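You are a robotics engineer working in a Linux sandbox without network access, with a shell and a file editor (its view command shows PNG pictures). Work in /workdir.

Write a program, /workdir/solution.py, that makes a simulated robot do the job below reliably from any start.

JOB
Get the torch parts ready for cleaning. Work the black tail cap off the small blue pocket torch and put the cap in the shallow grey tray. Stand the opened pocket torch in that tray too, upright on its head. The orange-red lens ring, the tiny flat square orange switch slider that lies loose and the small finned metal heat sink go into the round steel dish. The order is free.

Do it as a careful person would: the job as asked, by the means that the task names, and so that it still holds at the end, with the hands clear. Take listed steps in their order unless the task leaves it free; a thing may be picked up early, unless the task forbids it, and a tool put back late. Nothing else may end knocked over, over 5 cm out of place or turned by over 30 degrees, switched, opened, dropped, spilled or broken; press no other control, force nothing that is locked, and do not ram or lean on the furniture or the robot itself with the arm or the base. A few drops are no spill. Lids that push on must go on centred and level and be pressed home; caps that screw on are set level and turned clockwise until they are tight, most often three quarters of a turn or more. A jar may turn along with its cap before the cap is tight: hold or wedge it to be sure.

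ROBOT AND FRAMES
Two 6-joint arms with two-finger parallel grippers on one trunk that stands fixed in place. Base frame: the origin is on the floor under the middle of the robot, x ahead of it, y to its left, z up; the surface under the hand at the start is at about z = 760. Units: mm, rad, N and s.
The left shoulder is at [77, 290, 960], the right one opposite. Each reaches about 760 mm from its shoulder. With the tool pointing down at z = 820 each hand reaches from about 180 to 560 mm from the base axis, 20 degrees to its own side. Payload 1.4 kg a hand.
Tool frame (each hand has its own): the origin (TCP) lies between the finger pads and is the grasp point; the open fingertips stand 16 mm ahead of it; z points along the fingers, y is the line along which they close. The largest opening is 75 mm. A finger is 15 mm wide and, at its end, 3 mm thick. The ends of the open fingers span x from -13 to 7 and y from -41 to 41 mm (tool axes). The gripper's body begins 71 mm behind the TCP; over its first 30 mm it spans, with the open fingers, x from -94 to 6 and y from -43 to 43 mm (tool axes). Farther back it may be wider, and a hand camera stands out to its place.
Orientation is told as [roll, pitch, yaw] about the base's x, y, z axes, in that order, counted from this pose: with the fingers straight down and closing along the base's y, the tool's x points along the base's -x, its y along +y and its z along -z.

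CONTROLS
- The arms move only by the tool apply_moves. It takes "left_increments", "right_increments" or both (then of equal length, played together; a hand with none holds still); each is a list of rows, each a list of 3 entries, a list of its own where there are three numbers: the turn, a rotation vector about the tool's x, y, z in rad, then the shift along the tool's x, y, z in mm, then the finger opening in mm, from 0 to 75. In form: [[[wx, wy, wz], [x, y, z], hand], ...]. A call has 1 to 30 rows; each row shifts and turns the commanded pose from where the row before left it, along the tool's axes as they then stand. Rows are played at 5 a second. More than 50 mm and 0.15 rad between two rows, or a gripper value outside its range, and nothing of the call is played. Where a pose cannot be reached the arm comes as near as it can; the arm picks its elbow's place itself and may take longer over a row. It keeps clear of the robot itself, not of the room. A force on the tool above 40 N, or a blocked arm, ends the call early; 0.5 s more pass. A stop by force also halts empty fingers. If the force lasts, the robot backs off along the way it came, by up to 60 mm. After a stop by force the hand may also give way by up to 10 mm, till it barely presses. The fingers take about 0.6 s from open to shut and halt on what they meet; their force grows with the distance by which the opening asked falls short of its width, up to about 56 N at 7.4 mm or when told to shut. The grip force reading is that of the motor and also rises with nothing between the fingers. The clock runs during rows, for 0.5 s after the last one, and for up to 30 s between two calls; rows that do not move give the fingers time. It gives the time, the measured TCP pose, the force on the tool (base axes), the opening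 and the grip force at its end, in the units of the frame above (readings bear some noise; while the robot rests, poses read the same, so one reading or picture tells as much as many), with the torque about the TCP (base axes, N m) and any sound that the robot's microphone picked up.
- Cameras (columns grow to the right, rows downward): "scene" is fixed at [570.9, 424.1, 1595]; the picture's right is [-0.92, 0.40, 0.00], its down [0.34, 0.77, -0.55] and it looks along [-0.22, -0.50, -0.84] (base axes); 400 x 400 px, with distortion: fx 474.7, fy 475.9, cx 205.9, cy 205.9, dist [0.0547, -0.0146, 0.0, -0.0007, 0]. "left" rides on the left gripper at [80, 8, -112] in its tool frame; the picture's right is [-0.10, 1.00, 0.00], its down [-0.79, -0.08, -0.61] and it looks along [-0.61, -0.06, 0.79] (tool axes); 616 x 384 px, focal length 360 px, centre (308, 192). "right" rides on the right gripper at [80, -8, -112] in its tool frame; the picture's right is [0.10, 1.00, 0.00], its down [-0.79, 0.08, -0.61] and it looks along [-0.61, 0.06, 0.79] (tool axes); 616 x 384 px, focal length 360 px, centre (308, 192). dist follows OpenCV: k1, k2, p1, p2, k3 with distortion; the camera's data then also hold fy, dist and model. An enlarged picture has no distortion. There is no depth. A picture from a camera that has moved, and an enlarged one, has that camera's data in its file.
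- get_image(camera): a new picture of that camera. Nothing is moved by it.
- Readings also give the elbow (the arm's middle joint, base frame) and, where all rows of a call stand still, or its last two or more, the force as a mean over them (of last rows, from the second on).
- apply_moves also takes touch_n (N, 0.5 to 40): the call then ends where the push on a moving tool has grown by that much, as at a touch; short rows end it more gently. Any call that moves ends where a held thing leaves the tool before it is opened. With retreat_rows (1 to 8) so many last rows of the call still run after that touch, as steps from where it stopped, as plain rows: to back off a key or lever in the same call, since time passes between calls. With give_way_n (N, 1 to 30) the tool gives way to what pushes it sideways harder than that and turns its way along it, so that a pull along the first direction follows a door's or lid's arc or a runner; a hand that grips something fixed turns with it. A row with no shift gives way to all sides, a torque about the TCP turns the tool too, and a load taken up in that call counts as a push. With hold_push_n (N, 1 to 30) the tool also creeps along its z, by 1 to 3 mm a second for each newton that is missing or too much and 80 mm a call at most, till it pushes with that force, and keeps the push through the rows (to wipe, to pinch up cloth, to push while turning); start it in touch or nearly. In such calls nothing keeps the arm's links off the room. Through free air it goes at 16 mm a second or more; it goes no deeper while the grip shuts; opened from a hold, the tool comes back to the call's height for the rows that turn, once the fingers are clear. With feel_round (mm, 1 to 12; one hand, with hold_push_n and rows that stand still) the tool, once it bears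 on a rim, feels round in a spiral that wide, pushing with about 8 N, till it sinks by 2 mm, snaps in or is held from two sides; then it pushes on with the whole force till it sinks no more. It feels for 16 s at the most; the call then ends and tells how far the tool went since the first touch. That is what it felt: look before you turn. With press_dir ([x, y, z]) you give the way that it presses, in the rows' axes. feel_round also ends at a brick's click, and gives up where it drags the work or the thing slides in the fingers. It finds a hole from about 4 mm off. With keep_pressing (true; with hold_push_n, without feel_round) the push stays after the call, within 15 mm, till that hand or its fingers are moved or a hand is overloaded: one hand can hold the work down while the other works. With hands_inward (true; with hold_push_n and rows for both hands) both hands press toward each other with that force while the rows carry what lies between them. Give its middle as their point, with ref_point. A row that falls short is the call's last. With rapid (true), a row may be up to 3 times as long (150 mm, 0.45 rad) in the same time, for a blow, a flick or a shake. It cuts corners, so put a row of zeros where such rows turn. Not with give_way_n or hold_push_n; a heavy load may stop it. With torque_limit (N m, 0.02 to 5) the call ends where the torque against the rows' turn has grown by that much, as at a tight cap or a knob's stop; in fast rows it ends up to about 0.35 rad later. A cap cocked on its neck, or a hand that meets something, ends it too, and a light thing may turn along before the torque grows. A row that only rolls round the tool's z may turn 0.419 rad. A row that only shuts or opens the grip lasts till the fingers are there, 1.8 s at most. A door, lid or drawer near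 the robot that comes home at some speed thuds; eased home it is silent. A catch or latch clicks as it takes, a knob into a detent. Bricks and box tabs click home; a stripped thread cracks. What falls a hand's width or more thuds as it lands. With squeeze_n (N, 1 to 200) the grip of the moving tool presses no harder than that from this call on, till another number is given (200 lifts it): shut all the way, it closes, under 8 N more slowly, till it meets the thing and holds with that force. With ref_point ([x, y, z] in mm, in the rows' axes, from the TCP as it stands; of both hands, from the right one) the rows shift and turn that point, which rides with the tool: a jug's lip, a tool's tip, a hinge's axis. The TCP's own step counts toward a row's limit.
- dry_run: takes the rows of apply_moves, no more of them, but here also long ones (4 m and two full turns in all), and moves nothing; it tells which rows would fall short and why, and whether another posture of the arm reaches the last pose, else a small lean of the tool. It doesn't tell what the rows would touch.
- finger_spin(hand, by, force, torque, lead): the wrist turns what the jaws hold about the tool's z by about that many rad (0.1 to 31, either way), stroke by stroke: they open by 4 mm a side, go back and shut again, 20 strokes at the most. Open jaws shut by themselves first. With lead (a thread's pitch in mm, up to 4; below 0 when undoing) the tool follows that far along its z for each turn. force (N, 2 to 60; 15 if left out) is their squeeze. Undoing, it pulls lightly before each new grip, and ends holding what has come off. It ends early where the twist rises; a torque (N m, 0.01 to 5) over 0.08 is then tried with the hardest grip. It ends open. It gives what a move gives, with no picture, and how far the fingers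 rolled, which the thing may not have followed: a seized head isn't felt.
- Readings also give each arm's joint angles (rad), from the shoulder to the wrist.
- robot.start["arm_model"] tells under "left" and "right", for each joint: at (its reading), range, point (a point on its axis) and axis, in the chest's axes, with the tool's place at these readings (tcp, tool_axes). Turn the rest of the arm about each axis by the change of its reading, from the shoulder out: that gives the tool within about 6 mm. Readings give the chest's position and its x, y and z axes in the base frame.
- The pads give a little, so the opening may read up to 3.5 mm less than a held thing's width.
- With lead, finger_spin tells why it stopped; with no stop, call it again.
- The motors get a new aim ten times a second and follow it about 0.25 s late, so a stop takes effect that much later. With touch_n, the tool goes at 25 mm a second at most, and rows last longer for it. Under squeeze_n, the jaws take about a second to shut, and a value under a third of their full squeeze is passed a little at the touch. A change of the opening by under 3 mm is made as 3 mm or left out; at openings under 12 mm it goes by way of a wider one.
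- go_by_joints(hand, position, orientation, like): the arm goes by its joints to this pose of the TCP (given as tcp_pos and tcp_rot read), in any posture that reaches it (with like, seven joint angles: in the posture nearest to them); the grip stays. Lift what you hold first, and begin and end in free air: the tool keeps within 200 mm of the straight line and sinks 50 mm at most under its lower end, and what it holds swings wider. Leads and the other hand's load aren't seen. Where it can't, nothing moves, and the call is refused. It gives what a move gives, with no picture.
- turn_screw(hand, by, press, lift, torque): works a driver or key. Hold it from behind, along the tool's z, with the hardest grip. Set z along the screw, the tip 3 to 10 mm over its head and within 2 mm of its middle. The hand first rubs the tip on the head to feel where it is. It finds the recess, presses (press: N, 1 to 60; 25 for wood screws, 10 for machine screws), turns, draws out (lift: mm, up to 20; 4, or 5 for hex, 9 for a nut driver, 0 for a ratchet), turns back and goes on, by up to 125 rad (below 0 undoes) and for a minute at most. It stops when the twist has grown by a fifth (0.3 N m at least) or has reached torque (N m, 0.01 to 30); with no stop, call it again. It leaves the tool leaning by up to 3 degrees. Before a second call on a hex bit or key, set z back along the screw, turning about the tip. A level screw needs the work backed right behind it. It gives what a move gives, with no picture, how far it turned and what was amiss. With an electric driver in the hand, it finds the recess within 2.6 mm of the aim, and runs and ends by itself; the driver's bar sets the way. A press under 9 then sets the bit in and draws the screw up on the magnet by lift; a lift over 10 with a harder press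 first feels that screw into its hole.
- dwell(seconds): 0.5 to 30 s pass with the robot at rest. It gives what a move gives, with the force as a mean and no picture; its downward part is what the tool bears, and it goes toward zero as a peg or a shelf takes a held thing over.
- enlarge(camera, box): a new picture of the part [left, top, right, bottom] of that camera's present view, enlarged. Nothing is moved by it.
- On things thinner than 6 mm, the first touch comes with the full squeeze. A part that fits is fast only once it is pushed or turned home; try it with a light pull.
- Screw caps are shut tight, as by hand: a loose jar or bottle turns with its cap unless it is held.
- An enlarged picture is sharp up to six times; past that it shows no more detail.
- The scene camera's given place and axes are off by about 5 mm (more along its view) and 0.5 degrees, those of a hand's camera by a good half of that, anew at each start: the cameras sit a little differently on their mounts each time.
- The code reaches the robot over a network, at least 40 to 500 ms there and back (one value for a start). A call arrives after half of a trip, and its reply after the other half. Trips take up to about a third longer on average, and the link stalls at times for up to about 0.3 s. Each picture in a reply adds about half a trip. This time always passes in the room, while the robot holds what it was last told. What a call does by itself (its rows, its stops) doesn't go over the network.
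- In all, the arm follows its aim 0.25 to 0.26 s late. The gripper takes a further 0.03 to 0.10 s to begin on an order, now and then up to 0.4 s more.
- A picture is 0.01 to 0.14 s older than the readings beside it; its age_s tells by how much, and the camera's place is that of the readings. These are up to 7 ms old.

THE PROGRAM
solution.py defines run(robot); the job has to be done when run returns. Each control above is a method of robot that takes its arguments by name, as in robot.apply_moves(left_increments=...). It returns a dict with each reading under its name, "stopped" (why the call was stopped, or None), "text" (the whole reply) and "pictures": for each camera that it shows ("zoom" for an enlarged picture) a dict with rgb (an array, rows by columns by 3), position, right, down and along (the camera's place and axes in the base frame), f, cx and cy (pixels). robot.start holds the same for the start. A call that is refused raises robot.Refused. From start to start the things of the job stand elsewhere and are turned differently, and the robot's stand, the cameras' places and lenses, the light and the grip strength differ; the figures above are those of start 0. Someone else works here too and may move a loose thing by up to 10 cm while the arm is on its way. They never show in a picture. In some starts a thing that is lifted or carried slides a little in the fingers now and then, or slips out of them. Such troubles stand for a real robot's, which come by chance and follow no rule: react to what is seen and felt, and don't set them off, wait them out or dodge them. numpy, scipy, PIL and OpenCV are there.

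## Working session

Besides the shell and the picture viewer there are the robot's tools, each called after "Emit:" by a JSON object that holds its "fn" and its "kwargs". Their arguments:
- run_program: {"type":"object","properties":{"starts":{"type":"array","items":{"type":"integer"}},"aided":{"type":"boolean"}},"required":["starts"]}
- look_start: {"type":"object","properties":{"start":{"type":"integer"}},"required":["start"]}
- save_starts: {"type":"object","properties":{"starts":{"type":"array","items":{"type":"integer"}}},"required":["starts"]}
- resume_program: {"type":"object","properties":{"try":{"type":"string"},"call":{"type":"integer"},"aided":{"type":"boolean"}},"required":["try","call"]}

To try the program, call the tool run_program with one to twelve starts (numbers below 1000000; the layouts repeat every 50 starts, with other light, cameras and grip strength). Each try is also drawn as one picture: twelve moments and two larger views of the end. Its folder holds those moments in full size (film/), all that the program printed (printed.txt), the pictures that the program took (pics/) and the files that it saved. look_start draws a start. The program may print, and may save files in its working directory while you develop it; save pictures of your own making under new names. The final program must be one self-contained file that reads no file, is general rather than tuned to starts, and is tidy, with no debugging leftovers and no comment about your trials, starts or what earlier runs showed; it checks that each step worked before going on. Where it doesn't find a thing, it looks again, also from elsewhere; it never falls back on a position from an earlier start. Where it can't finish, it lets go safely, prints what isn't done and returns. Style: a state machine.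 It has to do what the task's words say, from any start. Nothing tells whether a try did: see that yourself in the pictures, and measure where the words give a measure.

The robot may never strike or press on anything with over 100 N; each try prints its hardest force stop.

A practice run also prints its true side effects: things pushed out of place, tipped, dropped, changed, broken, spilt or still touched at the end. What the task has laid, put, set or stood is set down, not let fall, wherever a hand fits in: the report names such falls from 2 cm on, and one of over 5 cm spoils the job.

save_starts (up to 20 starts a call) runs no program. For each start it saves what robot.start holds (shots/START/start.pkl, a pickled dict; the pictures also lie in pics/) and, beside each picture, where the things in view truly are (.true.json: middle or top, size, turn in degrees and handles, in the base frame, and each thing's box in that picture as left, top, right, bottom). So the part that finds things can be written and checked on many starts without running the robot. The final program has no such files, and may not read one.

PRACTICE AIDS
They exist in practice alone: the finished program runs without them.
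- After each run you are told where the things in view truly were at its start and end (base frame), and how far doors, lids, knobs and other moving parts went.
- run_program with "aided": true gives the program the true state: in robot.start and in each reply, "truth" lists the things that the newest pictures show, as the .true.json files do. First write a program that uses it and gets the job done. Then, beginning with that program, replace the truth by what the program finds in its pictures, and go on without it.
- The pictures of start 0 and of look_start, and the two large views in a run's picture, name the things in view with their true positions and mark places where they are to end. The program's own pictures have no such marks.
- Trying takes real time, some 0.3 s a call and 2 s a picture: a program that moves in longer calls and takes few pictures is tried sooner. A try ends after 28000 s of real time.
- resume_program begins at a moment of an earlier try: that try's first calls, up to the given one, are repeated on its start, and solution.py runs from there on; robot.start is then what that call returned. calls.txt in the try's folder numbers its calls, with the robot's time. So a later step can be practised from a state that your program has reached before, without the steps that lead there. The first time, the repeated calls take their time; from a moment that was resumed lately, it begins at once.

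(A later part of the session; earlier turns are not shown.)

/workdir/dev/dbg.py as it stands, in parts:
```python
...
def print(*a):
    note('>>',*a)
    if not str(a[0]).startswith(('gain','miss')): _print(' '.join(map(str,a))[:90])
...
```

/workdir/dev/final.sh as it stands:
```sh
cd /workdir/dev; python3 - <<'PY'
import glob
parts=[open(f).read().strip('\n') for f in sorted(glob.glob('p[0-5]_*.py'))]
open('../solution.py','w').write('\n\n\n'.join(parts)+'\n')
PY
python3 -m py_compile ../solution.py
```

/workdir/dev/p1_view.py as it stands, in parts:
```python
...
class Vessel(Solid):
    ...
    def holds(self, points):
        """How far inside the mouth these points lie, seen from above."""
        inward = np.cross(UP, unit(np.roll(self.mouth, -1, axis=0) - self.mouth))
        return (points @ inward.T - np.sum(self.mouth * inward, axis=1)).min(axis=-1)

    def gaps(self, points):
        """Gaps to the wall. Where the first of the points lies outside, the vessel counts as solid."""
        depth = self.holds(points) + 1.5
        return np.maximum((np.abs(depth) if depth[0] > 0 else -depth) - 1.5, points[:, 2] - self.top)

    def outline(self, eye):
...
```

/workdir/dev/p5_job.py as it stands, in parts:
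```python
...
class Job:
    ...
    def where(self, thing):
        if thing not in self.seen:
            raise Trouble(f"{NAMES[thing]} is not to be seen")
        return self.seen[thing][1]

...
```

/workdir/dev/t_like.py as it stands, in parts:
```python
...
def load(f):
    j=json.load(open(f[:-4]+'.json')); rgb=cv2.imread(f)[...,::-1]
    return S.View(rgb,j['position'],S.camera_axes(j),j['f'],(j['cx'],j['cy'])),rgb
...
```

```bash
cd /workdir/dev && sed -n 1,300p p5_job.py
```

```text
# ---------------------------------------------------------------- the job

NAMES = {CAPPED_TORCH: "the pocket torch", OPEN_TORCH: "the opened pocket torch", CAP: "the tail cap",
         SLIDER: "the switch slider", HEAT_SINK: "the heat sink", RING: "the lens ring",
         DISH: "the steel dish", TRAY: "the tray"}
PARTS = (SLIDER, HEAT_SINK, RING)
GOALS = {CAP: TRAY, CAPPED_TORCH: TRAY, OPEN_TORCH: TRAY, SLIDER: DISH, HEAT_SINK: DISH, RING: DISH}
SQUEEZE = {CAP: 45.0, CAPPED_TORCH: 200.0, OPEN_TORCH: 200.0, SLIDER: 20.0, HEAT_SINK: 30.0, RING: 20.0}
MOST_EFFORT = 12

# Places of the left hand (the right one's are mirrored): out of the fixed camera's way, the same with a load
# and therefore over the table, and to look from (with the tool's azimuth).
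PARKING = np.array([[230.0, 400.0, 980.0], [260.0, 190.0, 1000.0]])
WAITING = np.array([[490.0, 420.0, 910.0], [490.0, 170.0, 910.0]])
LOOKOUTS = [([300.0, 130.0, 1000.0], 0), ([300.0, 320.0, 1000.0], 0), ([460.0, 330.0, 950.0], -60),
            ([400.0, 120.0, 930.0], -20)]

# The torch is opened in the air, tilted, with the left hand on its head and the right hand on its tail.
MEETING, MEETING_AZIMUTH, MEETING_TILT = np.array([500.0, -30.0, 850.0]), deg(60), deg(40)
MEETING_AXIS = -tool_axes(MEETING_AZIMUTH, MEETING_TILT)[:, 2]
HEAD_GRIP_AXES = turn(MEETING_AXIS * deg(30)) @ (tool_axes(MEETING_AZIMUTH, MEETING_TILT)[:, ::-1] * [1, -1, 1])
ASIDE = np.array([0.0, 100.0, 10.0])
STROKE, MOST_STROKES = (deg(90), deg(-45)), 10
TEST_PULLS = [(16.0, 4.5), (14.0, 14.0), (22.0, 24.0)]  # each pull, and how far a free cap has followed by then
IN_HAND = [10, 10, 10, 0.2, 0.2, 0.2]


class Job:
    """A state machine: each state is a method that does one step, checks it and returns the next state.

    A state whose check fails raises Trouble, which leads to the state `recover`.
    """

    def __init__(self, robot):
        self.rig = Rig(robot)
        self.troubles = Trouble, robot.Refused, np.linalg.LinAlgError, cv2.error, ValueError
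        self.left, self.right = self.hands = Hand(self.rig, "left"), Hand(self.rig, "right")
        self.overview = Overview(self.rig)
        self.torch = self.thing = CAPPED_TORCH  # the torch as it is now, and the thing that is being dealt with
        self.hand = self.right                  # the hand that deals with it
        self.seen = {}                          # thing: (form, fit), for those that rest
        self.placed = set()                     # things that were seen in their vessel from close by
        self.effort = Counter()                 # tries and setbacks, by thing
        self.tried = defaultdict(list)          # the ways that were taken, by thing
        self.tail = None                        # the torch in the left hand, as the right hand's camera sees it
        self.strokes = 0                        # how often the cap was gripped and turned
        self.edge = None                        # where the table begins

    def run(self):
        state = self.prepare
        while state:
            try:
                state = state()
            except self.troubles as trouble:
                print(f"{state.__name__}: {trouble}")
                self.effort[self.thing] += 1
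                state = self.recover if self.effort[self.thing] < 2 * MOST_EFFORT else self.finish

    # ------------------------------------------------------------ looking

    def prepare(self):
        for hand in self.hands:
            if not hand.calibrate_camera():
                hand.grip(Hand.OPEN - 25)
                hand.calibrate_camera()
        return self.survey

    def survey(self):
        """Finds what is not in a hand with the fixed camera, a second time with the arms elsewhere if need be."""
        loads = [hand.load for hand in self.hands]
        self.seen = {}
        for choice in (0, 1):
            for hand in self.hands:
                self.park(hand, choice)
            view = self.overview.look()
            self.edge = self.edge or table_edge(view)
            for thing in (TRAY, DISH, self.torch, RING, HEAT_SINK, CAP, SLIDER):
                if thing not in loads and not (thing is CAP and self.torch.capped):
                    self.find(thing, self.overview, view, 0.3)
            if all(thing in self.seen or thing in loads for thing in (TRAY, DISH, *self.open_tasks())):
                break
        return self.choose

    def search(self):
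        """Looks with the hands' cameras for the thing in question or its vessel."""
        vessel = GOALS[self.thing]
        sought = self.thing if vessel in self.seen else vessel
        if sought in PARTS and self.tried[sought] and self.look_into_dish(self.left):
            return self.choose
        for hand in (self.left, self.right) if vessel is DISH else (self.right, self.left):
            for place, azimuth in [] if hand.load else LOOKOUTS:
                hand.asked_opening = Hand.OPEN
                hand.fly(place * hand.mirror, tool_axes(deg(azimuth) * hand.mirror[1]))
                view = hand.look()
                if self.find(sought, hand, view, 6.0):
                    self.restate(sought, hand, view)
                    self.park(hand)
                    return self.choose
            self.park(hand)
        self.effort[self.thing] += MOST_EFFORT // 3
        raise Trouble(f"{NAMES[sought]} is not to be seen")

    def find(self, thing, camera, view, height_doubt):
        """Notes where a thing rests, and hides it in the view. Returns whether it was found."""
        hidden_in_dish = thing in PARTS and thing in self.placed
        found = self.seen.get(thing) or find_thing(camera, view, [thing] if hidden_in_dish else FORMS[thing],
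                                                   height_doubt)
        if found is None:
            return False
        cap_is_off = CAP in self.placed or any(hand.load is CAP for hand in self.hands)
        if thing is self.torch and camera is self.overview and self.strokes and not cap_is_off:
            index, pose = FORMS[thing].index(found[0]), found[1].carrying(found[0].posture)
            self.seen.pop(thing, None)
            thing = self.torch = CAPPED_TORCH if cap_darkness(view, pose) > 0.62 else OPEN_TORCH
            found = FORMS[thing][index], found[1]
        self.seen[thing] = found
        if not isinstance(thing, Vessel):
            view.hide(*found)
        return True

    def restate(self, thing, hand, view):
        """Puts what a hand's camera found on the table top. No two cameras agree, so a vessel by it is the mark."""
        (form, fit), height, shift = self.seen[thing], TABLE, np.zeros(3)
        for vessel, known in self.others(thing):
            if isinstance(vessel, Vessel) and flat_distance(fit.p, known.p) < vessel.radius + 70:
                mark = self.glimpse(hand, vessel, known, 45) or known
                height, shift = mark.p[2], known.p - mark.p
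        self.seen[thing] = form, Fit(view.at_height(view.project(fit.p), height) + shift, turn(UP * fit.yaw))

    def look_into_dish(self, hand):
        """Checks from above whether the part in question lies in the dish."""
        dish = self.where(DISH)
        hand.asked_opening = Hand.OPEN
        hand.fly(*viewing_pose(hand, dish.p, hand.azimuth(dish.p), 25))
        dish = self.sight(hand, DISH, dish, 45)
        if shows_in_dish(hand.look(dish.p + DISH.middle, DISH.radius), self.thing, dish):
            self.placed.add(self.thing)
        return self.thing in self.placed

    @staticmethod
    def glimpse(hand, form, guess, within, height_doubt=6.0):
        """A resting thing as the hand's camera sees it, or None."""
        view = hand.look(guess.place(form.middle), max(form.radius, form.top / 2) + within + 10)
        if hand.load:
            view.hide(hand.load, hand.carried)
        fit = locate(view, form, guess, within, height_doubt, known=True)
        return fit if fit and flat_distance(fit.p, guess.p) < 1.5 * within + 5 else None

    def sight(self, hand, form, guess, within):
        fit = self.glimpse(hand, form, guess, within)
        if fit is None:
            raise Trouble(f"{NAMES[form.thing]} is not where it was")
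        return fit

    def check_vessels(self, spot):
        """Makes sure with the fixed camera that no vessel near a spot has been moved since the way was chosen."""
        for vessel, before in self.seen.values():
            if isinstance(vessel, Vessel) and flat_distance(before.p, spot) < vessel.radius + 150:
                now = locate(self.overview.look(before.p, vessel.radius + 110), vessel, before, 105, 0.3)
                if now and flat_distance(now.p, before.p) > 20:
                    raise Trouble(f"{NAMES[vessel]} has been moved")

    def sight_held(self, hand, guess):
        """The torch in either hand as this hand's camera sees it."""
        for radius in (90, 200):
            view = hand.look(guess.place(self.torch.middle), radius)
            fit = (find_coloured(view, self.torch, guess, IN_HAND, 45, on_table=False)
                   or find_by_edges(view, self.torch, guess, IN_HAND))
            if fit:
                return fit
        raise Trouble(f"{NAMES[self.torch]} is not to be seen in the hand")

    # ------------------------------------------------------------ deciding

    def where(self, thing):
        if thing not in self.seen:
            raise Trouble(f"{NAMES[thing]} is not to be seen")
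        return self.seen[thing][1]

    def others(self, *but):
        return [found for thing, found in self.seen.items() if thing not in but]

    def pick_way(self, ways, obstacles):
        """The best of the ways, or None. One that is like an earlier try with this thing costs more."""
        for way in ways:
            way.cost += 30 * sum(way.is_like(earlier) for earlier in self.tried[self.thing] if earlier)
        self.tried[self.thing].append(best_way(ways, obstacles))
        return self.tried[self.thing][-1]

    def is_done(self, thing):
        if thing not in self.seen or GOALS[thing] not in self.seen:
            return thing in self.placed
        (form, fit), vessel = self.seen[thing], GOALS[thing]
        return vessel.holds(self.where(vessel).local(fit.p)) > 6 and (form is OPEN_TORCH or thing is not self.torch)

    def open_tasks(self):
        things = (CAPPED_TORCH, *PARTS) if self.torch.capped else (CAP, OPEN_TORCH, *PARTS)
        return [thing for thing in things if not self.is_done(thing)]

    def choose(self):
        """Goes on with what a hand holds, or else turns to the next thing."""
        for self.hand in (self.right, self.left):
            if self.hand.load:
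                self.thing = self.hand.load
                return self.next_with_load()
        tasks = [thing for thing in self.open_tasks() if self.effort[thing] < MOST_EFFORT]
        if not tasks:
            return self.finish
        self.thing = min(tasks, key=lambda thing: self.effort[thing] // 4)
        return self.take if self.thing in self.seen and GOALS[self.thing] in self.seen else self.search

    def next_with_load(self):
        hand = self.hand
        if self.effort[self.thing] >= 1.5 * MOST_EFFORT:
            return self.lay_aside
        if GOALS[self.thing] not in self.seen:
            return self.search
        if self.thing is not self.torch:
            return self.put
        if hand is self.left and np.linalg.norm(hand.held.p - HEAD_PAD) < 25 and hand.held.axis[0] < -0.8:
            return self.face_cap if self.torch.capped else self.take_barrel
        if hand is self.right and hand.held.axis[2] < -0.5 and hand.held.axis[0] < 0.3 and hand.load_lean < FLAT_LEAN:
            return self.hand_over if self.torch.capped else self.put
        return self.lay_aside

    # ------------------------------------------------------------ taking

    def take(self):
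        """Picks up the thing in question from where it rests."""
        self.effort[self.thing] += 1
        form, fit = self.seen[self.thing]
        hands = self.hands if self.thing in PARTS else self.hands[::-1]
        way = self.pick_way(ways_to_take(hands, form, fit), self.others(self.thing))
        if way is None:
            raise Trouble(f"{NAMES[self.thing]} is out of reach")
        self.hand = hand = way.hand
        self.park(self.other(hand))
        hand.asked_opening = way.opening
        p, R = way.pose()
        hand.fly(drawn_back(p, R, max(CRUISE, p[2] + 70)), tool_axes(way.azimuth, min(way.lean, FLAT_LEAN)))
        fit = (self.reach_for_tail if isinstance(form, Torch) else self.reach_down)(way, form, fit)
        self.placed.discard(self.thing)
        if isinstance(form, Tipped):
            hand.shut_gently()
        hand.grasp(self.thing, fit.carrying(form.posture), way.grip.width, SQUEEZE[self.thing], way.lean)
        del self.seen[self.thing]
        p, R = hand.pose
        hand.move(p + UP * 40 - R[:, 2] * (0 if hand.reaches(p + UP * 40, R, 30) else 25), R)
        hand.check_load()
        return self.choose

    def reach_for_tail(self, way, torch, fit):
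        """Brings the open fingers round the standing torch's upper end, looking on the way."""
        hand = way.hand
        for step, back in enumerate((35, 0, 0, 0, 0)):
            fit = self.sight(hand, torch, fit, 20 if step else 50)
            if step > 1 and np.linalg.norm(fit.place(way.grip.anchor) - hand.p - hand.R @ TAIL_PAD) < 3:
                break
            R = swing(UP, fit.axis) @ way.pose()[1]
            hand.move(fit.p - R @ way.point - R[:, 2] * back, R, 5.0 if back else 2.0)
        return fit

    def reach_down(self, way, form, fit):
        """Stands the open fingers on the table beside a low thing. Returns how it will lie between them."""
        hand, grip = way.hand, way.grip

        def aim():
            way.spot = fit.place(grip.anchor)
            if not form.round:
                way.azimuth += wrapped(fit.yaw + grip.twist - way.azimuth, np.pi)
            return way.pose()

        fit = self.sight(hand, form, fit, 50)
        for height in (DISH.top + 22, form.top + 25):
            p, R = aim()
            hand.move(drawn_back(p, R, p[2] + height), R)
            self.check_vessels(fit.p)
            fit = self.sight(hand, form, fit, 20)
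        for tries_left in (3, 2, 1, 0):
            p, R = aim()
            hand.move(p + UP * 12, R, 2.5)
            if not hand.touch_down(12):
                raise Trouble("the table was not felt")
            table = (hand.p + hand.R @ TOE)[2]
            fit = Fit(np.r_[fit.p[:2], table], fit.R)
            if form.channel != "any" or way.lean < deg(38):  # seen flatter, bare edges merge with what lies behind
                fit = self.glimpse(hand, form, fit, 15, 0.5 if form.radius < 20 else 6.0) or fit
            miss, ahead = (aim()[0] - hand.p) * [1, 1, 0], level(way.azimuth)
            tolerance = min(3.5, np.ptp(fit.place(form.hull) @ ahead) / 4)
            if not tries_left or (abs(miss @ ahead) < tolerance and np.linalg.norm(miss) < 5):
                break
            hand.move(hand.p + UP * 14, hand.R, 6.0)
        R = turn(-UP * grip.skew) @ fit.R
        return Fit(fit.place(grip.anchor) - R @ grip.anchor, R)

    # ------------------------------------------------------------ opening the torch

    def hand_over(self):
        """The left hand takes the torch, by its head, from the right one."""
        giver, taker = self.right, self.left
```

```bash
cd /workdir/dev && sed -n 300,580p p5_job.py
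```

```text
        giver, taker = self.right, self.left
        self.present(giver, tool_axes(MEETING_AZIMUTH, MEETING_TILT + giver.load_lean))
        giver.note_load(self.sight_held(giver, giver.carried))
        torch, R = giver.carried, HEAD_GRIP_AXES
        taker.asked_opening = Hand.OPEN
        taker.fly(torch.place(UP * HEAD_GRIP) - R @ HEAD_PAD - R[:, 2] * 75, R)
        torch = self.close_in(taker, torch, HEAD_GRIP, HEAD_PAD, lambda fit: swing(R[:, 0], -fit.axis) @ R, (40, 0))
        taker.grasp(self.torch, torch, 35, SQUEEZE[self.torch], 0.0)
        giver.release(Hand.OPEN)
        giver.move(giver.p - giver.R[:, 2] * 65, giver.R)
        taker.check_load()
        return self.choose

    @staticmethod
    def present(hand, R):
        """Holds the torch at the meeting place, with the tool turned about like this."""
        R = swing(R @ hand.held.axis, MEETING_AXIS) @ R
        p = MEETING - R @ hand.held.p
        if np.linalg.norm(hand.p - p) > 35 or np.linalg.norm(turn_vector(hand.R.T @ R)) > 0.3:
            hand.fly(p, R)
        hand.check_load()

    def face_torch(self, lean):
        """Brings the right hand before the tail of the torch in the left hand. Returns the tool's axes there."""
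        self.right.rise()
        self.present(self.left, HEAD_GRIP_AXES)
        self.tail, R = self.left.carried, tool_axes(MEETING_AZIMUTH, MEETING_TILT + lean)
        self.right.asked_opening = 60.0
        self.right.fly(self.tail.place(UP * (self.torch.top - 8)) - R @ TAIL_PAD - R[:, 2] * 65, R)
        return R

    def close_in(self, hand, torch, height, pad, axes, distances):
        """Brings the tool's pad point to a height on the axis of the torch in the other hand, looking on the way."""
        for step in range(len(distances) + 3):
            torch = self.sight_held(hand, torch)
            target, R = torch.place(UP * height), axes(torch)
            if step >= len(distances) and np.linalg.norm(target - hand.p - hand.R @ pad) < 2.7:
                break
            back = distances[min(step, len(distances) - 1)]
            hand.move(target - R @ pad - R[:, 2] * back, R, 5.0 if back else 1.8)
        return torch

    @staticmethod
    def twist_pose(torch, roll, back=0.0):
        """The right tool on the torch's axis with its fingertips round the cap."""
        R = swing(MEETING_AXIS, torch.axis) @ tool_axes(MEETING_AZIMUTH, MEETING_TILT, roll)
        return torch.place(UP * (TWIST_GRIP + back)) - R @ TWIST_PAD, R

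    def roll_round(self, start, end):
        rolls = np.linspace(start, end, int(abs(end - start) / 0.13) + 2)[1:]
        self.right.run([self.twist_pose(self.tail, roll) for roll in rolls])

    def face_cap(self):
        self.face_torch(deg(30))
        self.tail = self.sight_held(self.right, self.tail)
        self.right.travel(*self.twist_pose(self.tail, STROKE[0], 30))
        self.tail = self.sight_held(self.right, self.tail)
        self.right.move(*self.twist_pose(self.tail, STROKE[0], 15), 5.0)
        return self.twist_cap

    def twist_cap(self):
        """Grips the cap and turns it anticlockwise by one stroke."""
        hand = self.right
        self.left.check_load()
        self.tail = self.close_in(hand, self.tail, TWIST_GRIP, TWIST_PAD,
                                  lambda fit: self.twist_pose(fit, STROKE[0])[1], (0,))
        hand.grasp(CAP, self.tail.carrying(Fit(UP * Torch.BARREL_END)), 24.7, SQUEEZE[CAP], deg(10))
        self.strokes += 1
        self.roll_round(*STROKE)
        return self.pull_cap

    def pull_cap(self):
        """Tries with a light pull whether the cap is off, and else lets go of it for another stroke."""
        hand, axis = self.right, self.tail.axis
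        apart, pulled = (hand.p - self.left.p) @ axis, 0.0
        for distance, least_gap in TEST_PULLS:
            hand.move(hand.p + axis * distance, hand.R)
            pulled += distance
            hand.check_load()
            self.left.check_load()
            if (hand.p - self.left.p) @ axis - apart < least_gap:
                break
        else:
            self.torch = self.left.load = OPEN_TORCH
            self.sight_held(hand, self.tail)
            return self.choose
        hand.move(hand.p - axis * pulled, hand.R)
        hand.release(60.0)
        if self.strokes % MOST_STROKES == 0:
            raise Trouble("the cap does not come off")
        self.roll_round(*STROKE[::-1])
        return self.twist_cap

    def take_barrel(self):
        """The right hand takes the opened torch from the left one, at a lean with which it can stand it in the tray."""
        hand, giver = self.right, self.left
        way = best_way([Way(hand, spot, hand.azimuth(spot) + deg(side), deg(lean),
                            tail_grip_point(BARREL_GRIP, deg(lean)), 60, cost + abs(lean - 28) + abs(side) / 3)
                        for (spot, cost), lean, side in product(self.tray_spots(), range(25, 46, 5), (-30, 0, 30))],
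                       self.others())
        if way is None:
            raise Trouble("the tray is out of reach")
        R = self.face_torch(way.lean)
        torch = self.close_in(hand, self.tail, BARREL_GRIP, TAIL_PAD,
                              lambda fit: swing(MEETING_AXIS, fit.axis) @ R, (30, 0))
        hand.grasp(self.torch, torch, 24, SQUEEZE[self.torch], way.lean)
        giver.release(Hand.OPEN)
        giver.move(giver.p - giver.R[:, 2] * 75, giver.R)
        self.park(giver)
        hand.check_load()
        return self.choose

    # ------------------------------------------------------------ setting down

    def tray_spots(self):
        """Free spots on the tray's floor, with their costs: best toward its ends."""
        tray = self.where(TRAY)
        spots = [(tray.place([x, y, TRAY.floor]), 0.1 * (45 - abs(x) + abs(y)))
                 for x in (-45, -20, 0, 20, 45) for y in (-20, 0, 20)]
        return [(spot, cost + sum(max(65 - flat_distance(spot, fit.p), 0) for _, fit in self.others(TRAY)))
                for spot, cost in spots]

    def way_into_vessel(self):
        hand, thing = self.hand, self.thing
        if thing is self.torch:
            lean = np.degrees(hand.load_lean)
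            return self.pick_way(ways_to_put(hand, self.tray_spots(), [lean], lean, 36), self.others())
        if thing is CAP:
            return self.pick_way(ways_to_put(hand, self.tray_spots(), range(10, 46, 5), 10, 20), self.others())
        floor = self.where(DISH).p + UP * (DISH.floor + 1)
        best = {SLIDER: 8, HEAT_SINK: -8, RING: 4}[thing]
        spots = [(floor + level(hand.azimuth(floor)) * ahead, abs(ahead - best)) for ahead in range(-8, 9, 4)]
        return self.pick_way(ways_to_put(hand, spots, range(15, 51, 5), 20, 9), self.others(*PARTS))

    def put(self):
        """Sets the load down in its vessel and looks whether it is there."""
        hand, thing, vessel = self.hand, self.thing, GOALS[self.thing]
        way = self.way_into_vessel()
        if way is None:
            self.effort[thing] += 2
            return self.hand_over if thing is self.torch else self.lay_aside
        if hand is self.right and self.left.load and flat_distance(self.left.p, MEETING) < 60:
            self.left.move(self.left.p + ASIDE, self.left.R)
        spot = self.where(vessel).local(way.spot)
        fit = self.hover_over(way, vessel, spot)
        load = self.set_down(way, fit.place(spot), vessel.top + 20)
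        masked_by_ring = thing is SLIDER and RING in self.placed
        if vessel is TRAY:
            self.sight(hand, thing, load, 25)
            self.seen[thing] = thing, Fit(way.spot)
        elif not self.look_into_dish(hand) and not masked_by_ring:
            raise Trouble(f"{NAMES[thing]} is not to be seen in the dish")
        self.placed.add(thing)
        return self.choose if self.other(hand).load else self.survey

    def hover_over(self, way, vessel, spot):
        """Brings the load over a spot of its vessel, which is looked at from afar and from close by."""
        hand, fit = way.hand, self.where(vessel)
        hand.fly(*viewing_pose(hand, fit.p, way.azimuth, 55 if vessel is TRAY else 0))
        hand.check_load()
        far = self.glimpse(hand, vessel, fit, 50)
        hand.travel(*self.resting_pose(way, (far or fit).place(spot) + UP * (vessel.top + (20 if far else 32))), 8.0)
        near = self.glimpse(hand, vessel, far or fit, 25 if far else 45)
        fit = (near or far) if vessel is DISH else (far or near)
        if fit is None or (near is None and self.effort[self.thing] < 3):
            raise Trouble(f"{NAMES[vessel]} is not where it was")
        self.check_vessels(fit.p)
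        if flat_distance(hand.carried.place(hand.load.middle), fit.place(spot)) > 12:
            hand.move(*self.resting_pose(way, fit.place(spot) + UP * (vessel.top + 20)))
        return fit

    def resting_pose(self, way, spot):
        """The tool's pose at which its load rests on the spot. A torch that is to stand is set truly upright."""
        hand, R = way.hand, way.pose()[1]
        if hand.load is self.torch and (R @ hand.held.axis)[2] > 0.7:
            hand.note_load(self.sight_held(hand, hand.carried))
            R = swing(R @ hand.held.axis, UP) @ R
        return spot - R @ hand.resting_point(R), R

    def set_down(self, way, spot, lift):
        """Lowers the load until it rests, lets go and lifts the hand. Returns where the load was left."""
        hand = way.hand
        p, R = self.resting_pose(way, spot)
        hand.move(p + UP * 22, R, 4.0)
        if not hand.touch_down(22):
            raise Trouble(f"nothing was felt under {NAMES[hand.load]}")
        hand.check_load()
        left_at = hand.p + hand.R @ hand.resting_point(hand.R)
        hand.release(way.opening)
        hand.move(hand.p + UP * lift, R)
        return Fit(left_at)

    def way_aside(self):
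        """A way to a free spot that both hands reach. A lying torch is laid with its head toward the left arm."""
        hand = self.hand
        spots = [np.array([x, y, TABLE]) for x in range(420, 541, 30) for y in range(-210, 211, 30)]
        spots = [(spot, max(flat_distance(spot, h.chain.base) for h in self.hands) / 5
                  + max(self.edge + 90 - spot[0], 0)) for spot in spots
                 if all(flat_distance(spot, fit.p) > form.radius + 15 for form, fit in self.others())]
        lean = np.degrees(hand.load_lean)
        ways = ways_to_put(hand, spots, [lean], lean, 25, range(-90, 91, 30))
        for way in ways if hand.load is self.torch else ():
            torch = Fit(*way.pose()).carrying(hand.held)
            if torch.axis[2] < 0.7:
                way.cost += 60 * max(angle_between(torch.axis, level(self.left.azimuth(torch.p))) - deg(40), 0) ** 2
                way.cost += 2 * max(flat_distance(torch.p, self.left.chain.base) - 450, 0)
        return best_way(ways, self.others())

    def lay_aside(self):
        """Sets the load down on the table, to be taken anew."""
        hand, way = self.hand, self.way_aside()
        if way is None:
            raise Trouble(f"there is no room for {NAMES[self.thing]}")
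        self.park(self.other(hand))
        hand.fly(*self.resting_pose(way, way.spot + UP * 70))
        self.set_down(way, way.spot, 50)
        return self.survey

    # ------------------------------------------------------------ setbacks and the end

    def other(self, hand):
        return self.left if hand is self.right else self.right

    @staticmethod
    def park(hand, choice=0):
        place = (WAITING if hand.load else PARKING)[choice] * hand.mirror
        if np.linalg.norm(hand.p - place) > 25:
            hand.fly(place, tool_axes(hand.azimuth(place), max(hand.load_lean, deg(15)) if hand.load else 0.0))

    def recover(self):
        """Works out what the hands still hold, and draws the empty ones back."""
        on_cap = self.right.load is CAP and self.torch.capped
        for hand in self.hands:
            if not hand.holds():
                hand.load = None
        if on_cap and self.left.load and self.right.load:
            return self.pull_cap if self.effort[self.thing] < MOST_EFFORT else self.finish
        if on_cap and self.right.load:
            self.sort_out_cap()
        elif on_cap and self.left.load:
            self.torch = self.left.load = OPEN_TORCH
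        if self.left.load is self.right.load:
            self.right.load = None
        for hand in self.hands:
            if not hand.load and np.linalg.norm(hand.p - PARKING[0] * hand.mirror) > 25:
                hand.release(hand.opening + 20)
                hand.move(hand.p - hand.R[:, 2] * 50, hand.R)
        return self.survey

    def sort_out_cap(self):
        """The left hand has lost the torch while the right one had the cap: sees whether the torch hangs on it."""
        hand = self.right
        try:
            hand.note_load(self.sight_held(hand, hand.carried.carrying(Fit(-UP * Torch.BARREL_END))))
            hand.load, hand.load_lean = CAPPED_TORCH, 0.0
        except Trouble:
            self.torch = OPEN_TORCH

    def finish(self):
        """Lets go of whatever is still held, clears the hands away and tells what is not done."""
        if self.left.load and self.right.load is CAP and self.torch.capped:
            self.right.load = None
        for hand in (self.right, self.left):
            try:
                if hand.holds():
                    self.park(hand, 1)
                    hand.touch_down(hand.carried.place(hand.load.hull)[:, 2].min() - TABLE)
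                hand.release(Hand.OPEN)
                self.park(hand)
            except self.troubles as trouble:
                print(f"finish: {trouble}")
        for thing in self.open_tasks():
            if thing is CAPPED_TORCH:
                print("not done: the pocket torch is not opened, and it and its cap are not in the tray")
            else:
                print(f"not done: {NAMES[thing]} is not in {NAMES[GOALS[thing]]}, or was not seen there")
        return None


def run(robot):
    Job(robot).run()
```

```bash
cd /workdir/dev && cat p2_hand.py; cat t_near.py mk40.py mv.py
```

```text
# ---------------------------------------------------------------- the arms

class Chain:
    """Kinematics of one arm, from the robot's own model."""

    JOINTS = [0, 1, 3, 4, 5, 6]
    SLACK = np.array([4, 13, 8, 6, 5, 5]) / 1000  # friction stops each joint this far short of its command

    def __init__(self, model, chest):
        self.q0, self.limits, self.points, axes = (np.array(model[key], float)[self.JOINTS]
                                                   for key in ("at", "range", "point", "axis"))
        self.points, self.axes = self.points + chest, unit(axes)
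        self.tcp = np.array(model["tcp"]) + chest
        self.tool = Rotation.from_matrix(np.array(model["tool_axes"]).T).as_matrix()
        self.base = self.points[0] * [1, 1, 0]

    def forward(self, q):
        R, t, axes, points = np.eye(3), np.zeros(3), [], []
        for axis, point, angle in zip(self.axes, self.points, q - self.q0):
            axes.append(R @ axis)
            points.append(R @ point + t)
            joint = turn(axis * angle)
            R, t = R @ joint, t + R @ (point - joint @ point)
        return R @ self.tcp + t, R @ self.tool, np.array(axes), np.array(points)

    def inverse(self, p, R):
        """Joint angles for a pose, and how far they stay from their limits (negative: out of reach)."""
        q = np.array([heading(p - self.base) * self.axes[0, 2], 0.7, 1.4, 0.6, np.pi / 2, 0.0])
        for _ in range(40):
            at, tool, axes, points = self.forward(q)
            error = np.r_[p - at, 200 * turn_vector(R @ tool.T)]
            if np.linalg.norm(error) < 0.05:
                return q, float(np.minimum(q - self.limits[:, 0], self.limits[:, 1] - q).min())
            jacobian = np.vstack([np.cross(axes, at - points).T, 200 * axes.T])
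            step = np.linalg.solve(jacobian.T @ jacobian + 25 * np.eye(6), jacobian.T @ error)
            q = q + step * min(1.0, 0.4 / np.abs(step).max())
        return q, -1.0


def tool_axes(azimuth, lean=0.0, roll=0.0):
    """Fingers down and leaning toward an azimuth, the camera behind them, then rolled about the fingers."""
    return turn(UP * azimuth) @ turn([0, -lean, 0]) @ DOWNWARD @ turn(UP * roll)


def interpolated(start, end, step_mm=30.0, step_rad=0.12):
    (p0, R0), (p1, R1) = start, end
    w = turn_vector(R0.T @ R1)
    count = int(max(1, np.ceil(np.linalg.norm(p1 - p0) / step_mm), np.ceil(np.linalg.norm(w) / step_rad)))
    return [(p0 + (p1 - p0) * k / count, R0 @ turn(w * k / count)) for k in range(1, count + 1)]


def eased(count):
    """Shares of a way, up to the whole of it, in steps that start and end gently."""
    return np.sin(np.linspace(0, np.pi / 2, count + 1)[1:]) ** 1.7


def drawn_back(p, R, height=CRUISE):
    """The position from which the tool comes to p along its fingers, starting at this height."""
    return p - R[:, 2] * max(height - p[2], 0.0) / max(-R[2, 2], 0.3)


class Rig:
    """The robot, with its newest readings."""

    def __init__(self, robot):
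        self.robot, self.start, self.readings = robot, robot.start, robot.start

    def call(self, control, **arguments):
        reply = getattr(self.robot, control)(**arguments)
        if "left_tcp_pos" in reply:
            self.readings = reply
        return reply

    def picture(self, camera, box=None):
        if box is None:
            return self.call("get_image", camera=camera)["pictures"][camera]
        return self.call("enlarge", camera=camera, box=[int(round(v)) for v in box])["pictures"]["zoom"]


def box_round(pixels, size, narrowest):
    """A box of the picture's own proportions that holds the pixels and lies inside the picture."""
    size = np.array(size, float)
    low, high = pixels.min(axis=0), pixels.max(axis=0)
    half = size / 2 * np.clip(((high - low) / size).max(), narrowest, 1.0)
    middle = np.clip((low + high) / 2, half, size - half)
    return np.r_[middle - half, middle + half]


class Hand:
    """One arm with its gripper and camera."""

    OPEN = 75.0
    FINGER = np.array([[5, 0, 16], [5, 3, 16], [-6, 0, 16], [-6, 3, 16], [6, 2, -56], [6, 24, -60],
                       [-30, 0, -8], [-94, 6, -62], [-94, 24, -62]], float)
    BODY = np.array([[x, y, z] for x in (-94, 6) for y in (-90, 90) for z in (-63, -71)], float)

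    def __init__(self, rig, side):
        self.rig, self.side = rig, side
        self.mirror = np.array([1.0, 1.0 if side == "left" else -1.0, 1.0])
        start = rig.start
        self.chain = Chain(start["arm_model"][side], np.array(start["chest position"], float))
        self.asked_opening = min(self.opening, self.OPEN)
        picture = start["pictures"][side]
        self.lens = picture["f"], np.array([picture["cx"], picture["cy"]]), picture["rgb"].shape[1::-1]
        self.camera_axes = self.R.T @ camera_axes(picture)
        self.camera_place = self.R.T @ (picture["position"] - self.p)
        self.camera_shift = np.zeros(3)
        self.trail = np.zeros(6)
        self.load, self.held, self.load_width, self.load_lean = None, None, 0.0, 0.0

    def reading(self, name):
        return np.array(self.rig.readings[f"{self.side}_{name}"], float)

    @property
    def p(self):
        return self.reading("tcp_pos")

    @property
    def R(self):
        return Rotation.from_euler("xyz", self.reading("tcp_rot")).as_matrix() @ DOWNWARD

    @property
    def pose(self):
        return self.p, self.R

    @property
    def joints(self):
        return self.reading("joint angles")[Chain.JOINTS]

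    @property
    def opening(self):
        return float(self.reading("opening"))

    @property
    def carried(self):
        """Where the load is."""
        return Fit(*self.pose).carrying(self.held)

    def resting_point(self, R):
        """The tool's point that lies under the load's middle, level with its lowest point, at this orientation."""
        hull = self.held.place(self.load.hull) @ R.T
        return R.T @ np.r_[(hull.min(axis=0) + hull.max(axis=0))[:2] / 2, hull[:, 2].min()]

    def azimuth(self, point):
        return heading(point - self.chain.base)

    def reaches(self, p, R, spare=0.0):
        """Whether the arm reaches a pose, with so many mm to spare."""
        return self.chain.inverse(p + spare * level(self.azimuth(p)), R)[1] > 0.08

    def run(self, poses, pause=0, **options):
        """Runs through the poses, counted from where the tool is read to be."""
        rows, (p0, R0), start = [], self.pose, self.joints
        for p, R in poses:
            rows.append([turn_vector(R0.T @ R).tolist(), (R0.T @ (p - p0)).tolist(), float(self.asked_opening)])
            p0, R0 = p, R
        rows += [[[0, 0, 0], [0, 0, 0], float(self.asked_opening)]] * pause
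        for first in range(0, len(rows), 30):
            reply = self.rig.call("apply_moves", **{f"{self.side}_increments": rows[first:first + 30]}, **options)
            if reply["stopped"]:
                raise Trouble(f"the {self.side} arm was stopped: {reply['stopped']}")
        moved = self.joints - start
        self.trail = np.where(np.abs(moved) > 0.0035, np.sign(moved) * Chain.SLACK, self.trail)

    def move(self, p, R, within=np.inf):
        """Goes straight to a pose, taking up the joints' slack, and corrects until it is close enough."""
        for _ in range(5):
            (p0, R0), q = self.pose, self.joints
            wanted = self.chain.inverse(p, R)[0] - self.chain.inverse(p0, R0)[0]
            trail = np.where(np.abs(wanted) > 0.0015, np.sign(wanted) * Chain.SLACK, self.trail)
            (here, axes), (lead, lead_axes) = (self.chain.forward(at)[:2] for at in (q, q + trail - self.trail))
            w = turn_vector(R0.T @ R)
            count = 2 + int(max(np.linalg.norm(p - p0) / 20, np.linalg.norm(w) / 0.07,
                                min(np.abs(wanted).max() / 0.06, 12)))
            self.trail = trail
            self.run([(p0 + (p - p0) * share + lead - here, lead_axes @ axes.T @ R0 @ turn(w * share))
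                      for share in eased(count)])
            if np.linalg.norm(self.p - p) < within:
                return

    def travel(self, p, R, within=np.inf, step=35.0):
        """Goes to a distant pose by an even turn of all joints."""
        end, margin = self.chain.inverse(p, R)
        if margin < 0:
            raise Trouble(f"out of the {self.side} arm's reach")
        start = self.joints
        poses = [self.pose]
        for share in eased(int(np.abs(end - start).max() / 0.08) + 2):
            at, tool = self.chain.forward(start + (end - start) * share)[:2]
            at[2] = max(at[2], min(self.p[2], p[2]))
            poses += interpolated(poses[-1], (at, tool), step, 0.14)
        self.run(poses[1:])
        if np.linalg.norm(self.p - p) > within:
            self.move(p, R, within)

    def rise(self):
        """Goes up to the cruising height: straight up where the arm can, else back along the fingers."""
        p, R = self.pose
        if p[2] < CRUISE - 10:
            above = np.r_[p[:2], CRUISE]
            self.move(above if self.reaches(above, R, 30) else drawn_back(p, R), R)

    def fly(self, p, R):
        """Goes to a distant pose above all that stands on the table."""
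        self.rise()
        self.travel(p, R)

    def grip(self, opening, squeeze=200.0):
        self.asked_opening = opening
        self.run([], pause=2, squeeze_n=squeeze)
        return self.opening

    def shut_gently(self):
        """Shuts the fingers slowly and lightly, so that a thing that may roll is not shot out from between them."""
        for _ in range(5):
            before = self.opening
            if before - self.grip(0.0, 6.0) < 1.0:
                return

    def grasp(self, shape, fit, width, squeeze, lean):
        """Shuts the fingers on a thing of this width, which can be set down with the tool at this lean."""
        self.note_load(fit)
        opening = self.grip(0.0, squeeze)
        if not -4.5 < opening - width < max(2.0, 0.2 * width):
            raise Trouble(f"the {self.side} fingers shut to {opening:.1f} mm instead of {width:.0f}")
        self.load, self.load_width, self.load_lean = shape, opening, lean

    def note_load(self, fit):
        self.held = Fit(self.R.T @ (fit.p - self.p), self.R.T @ fit.R)

    def holds(self):
        return self.load is not None and self.opening > 0.5 * self.load_width

    def check_load(self):
        if not self.holds():
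            raise Trouble(f"the {self.side} hand has lost its load")

    def release(self, opening):
        self.load = None
        self.grip(min(opening, self.OPEN))

    def touch_down(self, distance):
        """Sinks until the tool rests on something, which is expected that far below. Returns whether it does."""
        lowest = self.p[2] - distance - 25
        self.move(self.p - UP * max(distance - 8, 4), self.R)
        for _ in range(12):
            before = self.p[2]
            self.run([], pause=5, hold_push_n=3, press_dir=(self.R.T @ -UP).tolist())
            if self.p[2] < lowest:
                break
            if before - self.p[2] < 1.3:
                return True
        return False

    def calibrate_camera(self):
        """Finds where the camera really sits from the fingertips in its picture. Returns whether that worked."""
        f, centre, size = self.lens
        tips = Fingertips(self.opening)
        points = np.vstack([stretch[1] for stretch in tips.outline(None)])
        seen = (np.vstack([points + 9, points - 9]) - self.camera_place) @ self.camera_axes
        picture = self.rig.picture(self.side, box_round(f * seen[:, :2] / seen[:, 2:] + centre, size, 0.2))
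        view = View(picture["rgb"], self.camera_place, self.camera_axes, picture["f"], (picture["cx"], picture["cy"]))
        nominal, spread = Fit(np.zeros(3)), [5, 5, 5, 0.005, 0.005, 0.005]
        fit = max((refine(view, tips, Fit([x, y, 0]), spread, 4.0, nominal)
                   for x in (-5, 0, 5) for y in (-3, 0, 3)), key=lambda candidate: candidate.support)
        if fit.support < 0.6:
            return False
        self.camera_shift = -fit.p
        return True

    def look(self, at=None, radius=0.0):
        """A view from the hand's camera, enlarged round a point if one is given, with the gripper masked out."""
        f, centre, size = self.lens
        box = None
        if at is not None:
            seen = (self.R.T @ (at - self.p) - self.camera_place - self.camera_shift) @ self.camera_axes
            box = box_round(f * (seen[:2] + [[-radius], [radius]]) / max(seen[2], 1.0) + centre, size, 0.25)
        picture = self.rig.picture(self.side, box)
        axes = camera_axes(picture)
        R = axes @ self.camera_axes.T
        centre = np.array([picture["cx"], picture["cy"]])
        hidden = np.zeros(picture["rgb"].shape[:2], np.uint8)
        finger = self.FINGER + [0, self.opening / 2, 0]
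        for part in (finger, finger * [1, -1, 1], self.BODY):
            seen = (part - self.camera_place - self.camera_shift) @ self.camera_axes
            pixels = picture["f"] * seen[:, :2] / seen[:, 2:] + centre
            cv2.fillConvexPoly(hidden, cv2.convexHull(np.int32(pixels)), 1)
        usable = cv2.dilate(hidden, np.ones((5, 5), np.uint8)) == 0
        return View(picture["rgb"], picture["position"] + R @ self.camera_shift, axes, picture["f"], centre, usable)


from rp import *
class R: start=pickle.load(open('/workdir/shots/131/start.pkl','rb')); Refused=KeyError
j=Job(R); dish=Fit([542,87,760.])
def push(w):
    p,R_=w.pose(); f=FINGER_POINTS+[0,w.opening/2,0]; P=np.vstack([f,f*[1,-1,1]]); P=np.vstack([P-UP*b for b in (0,12,25)])@R_.T+p
    P=P[P[:,2]<801]; return max(0,49.3-np.hypot(*(P-dish.p)[:,:2].T).min())
def show(th,fit):
    w=best_way(ways_to_take(j.hands,th,fit),[(DISH,dish)])
    return '%s%4d/%2d/%2d:%2d'%(w.hand.side[0],np.degrees(w.azimuth-w.hand.azimuth(w.spot)),np.degrees(w.lean),w.opening,push(w))
print(show(SLIDER,Fit([486.6,64.4,760],turn(UP*deg(-32)))))
for th,d in ((SLIDER,61),(HEAT_SINK,68),(RING,78)):
  for yaw in (-30,15):
    print(NAMES[th][-6:],*[show(th,Fit(dish.p+level(deg(a))*d,turn(UP*deg(yaw)))) for a in range(0,360,45)],sep=' | ')
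import pickle,sys
s=pickle.load(open('/workdir/shots/%s/start.pkl'%sys.argv[1],'rb'))
open('e40.py','w').write('''

# ======== DEV ONLY: resume shim
ARM=%r
_run2=run
_init=Job.__init__
def init(self,robot):
    _init(self,robot)
    %s
Job.__init__=init
def run(robot):
    class P:
        def __getattr__(self,n): return getattr(robot,n)
    p=P(); s=dict(robot.start); s.setdefault('arm_model',ARM)
    s['pictures']={c:robot.get_image(camera=c)['pictures'][c] for c in ('scene','left','right')}
    p.start=s
    _run2(p)
'''%(s['arm_model'],sys.argv[2] if len(sys.argv)>2 else 'pass'))
# when did a vessel move: mv.py run_dir name
from rp import *
from sysid import pose
def moved(d,name):
    L=log(d);last=None
    for n,(c,k,r) in enumerate(L,1):
        t=[t for t in r.get('truth') or [] if t['name']==name and 'centre' in t]
        if not t: continue
        p=np.array(t[0]['centre'],float)
        if last is not None and np.linalg.norm(p-last)>1.5:
            h='left' if 'left_increments' in k else 'right'
            if c=='apply_moves':
                q,R=pose(r,h);q0=[pose(x[2],h)[0] for x in L[:n-1] if 'left_tcp_pos' in x[2]][-1]
                print(d[-11:],name[-4:],n,'moved',p-last,h,'hand-v',(q-p).round(0),'step',(q-q0).round(0),'lean %.0f'%np.degrees(np.arccos(-R[2,2])),'op',r[h+'_opening'],'push' if 'hold_push_n' in k else '')
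            else: print(d[-11:],name[-4:],n,'moved',p-last,c)
        last=p
for d in sorted(glob.glob(f'/workdir/runs/{sys.argv[1]}_*')):
    for name in ('steel dish','parts tray'): moved(d,name)
```

```bash
cd /workdir/dev && sh final.sh && python3 t_near.py; cp p1_view.py /tmp/p1_before.py
python3 - <<'PY'
s=open('p1_view.py').read()
old='''        depth = self.holds(points) + 1.5
        return np.maximum((np.abs(depth) if depth[0] > 0 else -depth) - 1.5, points[:, 2] - self.top)
'''
new='''        depth, above = self.holds(points) + 1.5, points[:, 2] - self.top
        sideways = (np.abs(depth) if depth[0] > 0 else -depth) - 1.5
        return np.where(above > 0, np.maximum(sideways, above), sideways)
'''
assert old in s
open('p1_view.py','w').write(s.replace(old,new))
PY
sh final.sh; echo; python3 t_near.py; head -12 rp.py
```

```text
l  -3/14/33:28
slider | l  -8/29/23:23 | l -12/25/23:15 | l -12/50/23: 9 | l  -8/50/33: 0 | l  -3/50/23: 2 | l   0/14/23:12 | l   0/35/23:24 | l  -4/29/33:15
slider | l  36/35/33:19 | l  32/25/23:16 | l -57/50/38: 0 | l -53/50/28: 2 | l  41/50/33: 0 | l  45/50/23: 2 | l  44/35/23:10 | l  40/40/23:24
t sink | l  -8/29/35:17 | l -12/45/35:14 | l  76/14/37: 5 | l  -9/45/45: 0 | l  -2/50/35: 0 | l   1/45/35: 8 | r  26/50/37: 0 | l  -3/29/45: 8
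t sink | l  36/35/45:12 | l -57/50/37: 7 | l -58/45/47: 0 | l -54/50/37: 0 | l  42/45/45: 0 | l  46/50/35: 0 | l  45/45/35: 8 | l -48/35/37:21
s ring | l  20/35/75: 0 | l  46/29/75: 0 | l -74/25/75: 0 | l -24/20/75: 0 | l  27/20/75: 0 | l  62/40/75: 0 | l -43/29/75: 0 | l -18/35/75: 0
s ring | l  20/35/75: 0 | l  46/29/75: 0 | l -74/25/75: 0 | l -24/20/75: 0 | l  27/20/75: 0 | l  62/40/75: 0 | l -43/29/75: 0 | l -18/35/75: 0

l  -3/14/33:28
slider | l  -8/29/23:23 | l -12/25/23:15 | l -12/50/23: 9 | l  -8/50/33: 0 | l  -3/50/23: 2 | l   0/14/23:12 | l   0/35/23:24 | l  -4/25/33:13
slider | l  36/29/33:15 | l -57/35/28:15 | l -57/50/38: 0 | l -53/50/28: 2 | l  41/50/33: 0 | l  45/50/23: 2 | l  44/35/23:10 | l  40/40/23:24
t sink | l  -8/29/35:17 | l -12/50/35:13 | l  76/14/47: 5 | l  -9/45/45: 0 | l  -2/50/35: 0 | l   1/45/35: 8 | r  26/50/37: 0 | l  -3/29/45: 8
t sink | l  36/29/45: 8 | l -57/50/37: 7 | l -58/45/47: 0 | l -54/50/37: 0 | l  42/45/45: 0 | l  46/50/35: 0 | l  45/45/35: 8 | l -48/35/47:21
s ring | l  20/35/75: 0 | l  46/29/75: 0 | l -74/25/75: 0 | l -24/20/75: 0 | l  27/20/75: 0 | l  62/40/75: 0 | l -43/29/75: 0 | l -18/35/75: 0
s ring | l  20/35/75: 0 | l  46/29/75: 0 | l -74/25/75: 0 | l -24/20/75: 0 | l  27/20/75: 0 | l  62/40/75: 0 | l -43/29/75: 0 | l -18/35/75: 0
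# replay a saved find
import sys,pickle,glob,os
src=''.join(open(f).read() for f in sorted(glob.glob('/workdir/dev/p[0-5]_*.py')))
exec(src)
np.set_printoptions(precision=2,suppress=True,linewidth=200)
BY={v:k for k,v in NAMES.items()}
def load(f):
    rgb,eye,axes,ff,c,us,name,g,a,k,fn,res=pickle.load(open(f,'rb'))
    return View(rgb,eye,axes,ff,c,us),(BY[name] if isinstance(name,str) else FORMS[BY[name[0]]][name[1]]),Fit(*g),a,k,fn,res and Fit(*res)
def draw(view,items,g=.7):
    im=(255*np.clip(view.rgb[:,:,::-1]/230,0,1)**g).astype(np.uint8).copy()
    e=cv2.morphologyEx(np.uint8(view.usable),cv2.MORPH_GRADIENT,np.ones((2,2),np.uint8))>0; im[e]=(0,120,0)
```

```bash
cd /workdir/dev && ls ../shots | tr '\n' ' '; cat t_far.py | head -30; python3 - <<'PY'
import json,glob
f=glob.glob('/workdir/shots/131/pics/*scene*.true.json')[0]
d=json.load(open(f)); 
print(str(d)[:1800])
PY
```

```text
0 1 10 11 119 12 120 13 131 14 15 16 17 18 19 2 20 21 22 23 24 25 26 27 28 29 3 4 40 41 42 5 6 7 8 9 import sys,pickle,json,time; sys.path.insert(0,'/workdir')
from solution import *
class R: start=pickle.load(open('/workdir/shots/40/start.pkl','rb')); Refused=KeyError
for y in range(-450,401,100):
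  row=[]
  for x in range(600,781,20):
    j=Job(R); j.edge=360; fit=Fit([x,y,TABLE])
    w=j.pick_way(ways_to_take(j.hands[::-1],CAPPED_TORCH,fit),[])
    if w is None: row.append('   --    '); continue
    p,R_=w.pose(); h=j.hand=w.hand
    ok=h.chain.inverse(drawn_back(p,R_,max(CRUISE,p[2]+70)),tool_axes(w.azimuth,min(w.lean,FLAT_LEAN)))[1]>0.05
    h.load,h.held,h.load_width,h.load_lean=CAPPED_TORCH,Fit(R_.T@(fit.p-p),R_.T),24,w.lean
    j.seen[TRAY]=TRAY,Fit([400,-400,TABLE])
    nx=j.next_with_load().__name__[0]
    a=j.way_aside() if nx=='l' else 1
    pk=all(h.chain.inverse(pl*h.mirror,tool_axes(h.azimuth(pl*h.mirror),w.lean))[1]>0 for pl in WAITING)
    row.append('%s%2d%s%s%s%s '%(h.side[0],round(np.degrees(w.lean)),nx,'.' if ok else 'V','.' if a else 'A','.' if pk else 'P')+' ')
  print('%5d'%y,*row)
{'time_s': 0.0, 'things': [{'name': 'pocket torch', 'centre': [409.0, 6.0, 798.0], 'size': [35.0, 35.0, 76.0], 'yaw': 144.0, 'tilt': 0, 'foot_top_z': [760.0, 836.0], 'box': [234, 222, 248, 246]}, {'name': 'parts tray', 'top': [508.0, -333.0, 764.0], 'size': [194.0, 144.0], 'yaw': 39.0}, {'name': 'lens ring', 'centre': [389.0, 126.0, 765.0], 'size': [51.0, 49.0, 11.0], 'yaw': 29.0, 'tilt': 0, 'foot_top_z': [760.0, 771.0], 'box': [277, 239, 297, 255]}, {'name': 'steel dish', 'centre': [542.0, 147.0, 781.0], 'size': [100.0, 98.0, 41.0], 'yaw': -8.0, 'tilt': 0, 'foot_top_z': [760.0, 801.0], 'box': [262, 269, 307, 310]}, {'name': 'switch cap', 'centre': [498.0, 68.0, 761.0], 'size': [14.0, 9.0, 3.0], 'yaw': 147.0, 'tilt': 0, 'foot_top_z': [760.0, 763.0]}, {'name': 'used heat sink', 'centre': [468.0, 239.0, 766.0], 'size': [22.0, 20.0, 13.0], 'yaw': 172.0, 'tilt': 0, 'foot_top_z': [760.0, 773.0], 'box': [321, 277, 333, 290]}, {'name': 'torch tail cap', 'centre': [409.0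, 6.0, 844.0], 'size': [25.0, 25.0, 16.0], 'yaw': 144.0, 'tilt': 0, 'foot_top_z': [836.0, 852.0], 'box': [238, 213, 248, 225]}, {'name': 'pocket torch switch', 'centre': [418.0, 18.0, 802.0], 'handles': [[419.0, 20.0, 802.0]], 'moves': 'slides', 'axis': [0.0, 0.0, 1.0], 'now': -0.0, 'shut_open': [0.0, 6.0]}, {'name': 'parts tray', 'centre': [508.0, -333.0, 772.0], 'size': [200.0, 150.0, 25.0], 'yaw': 39.0, 'tilt': 0, 'foot_top_z': [760.0, 785.0], 'box': [80, 198, 145, 265]}]}
```

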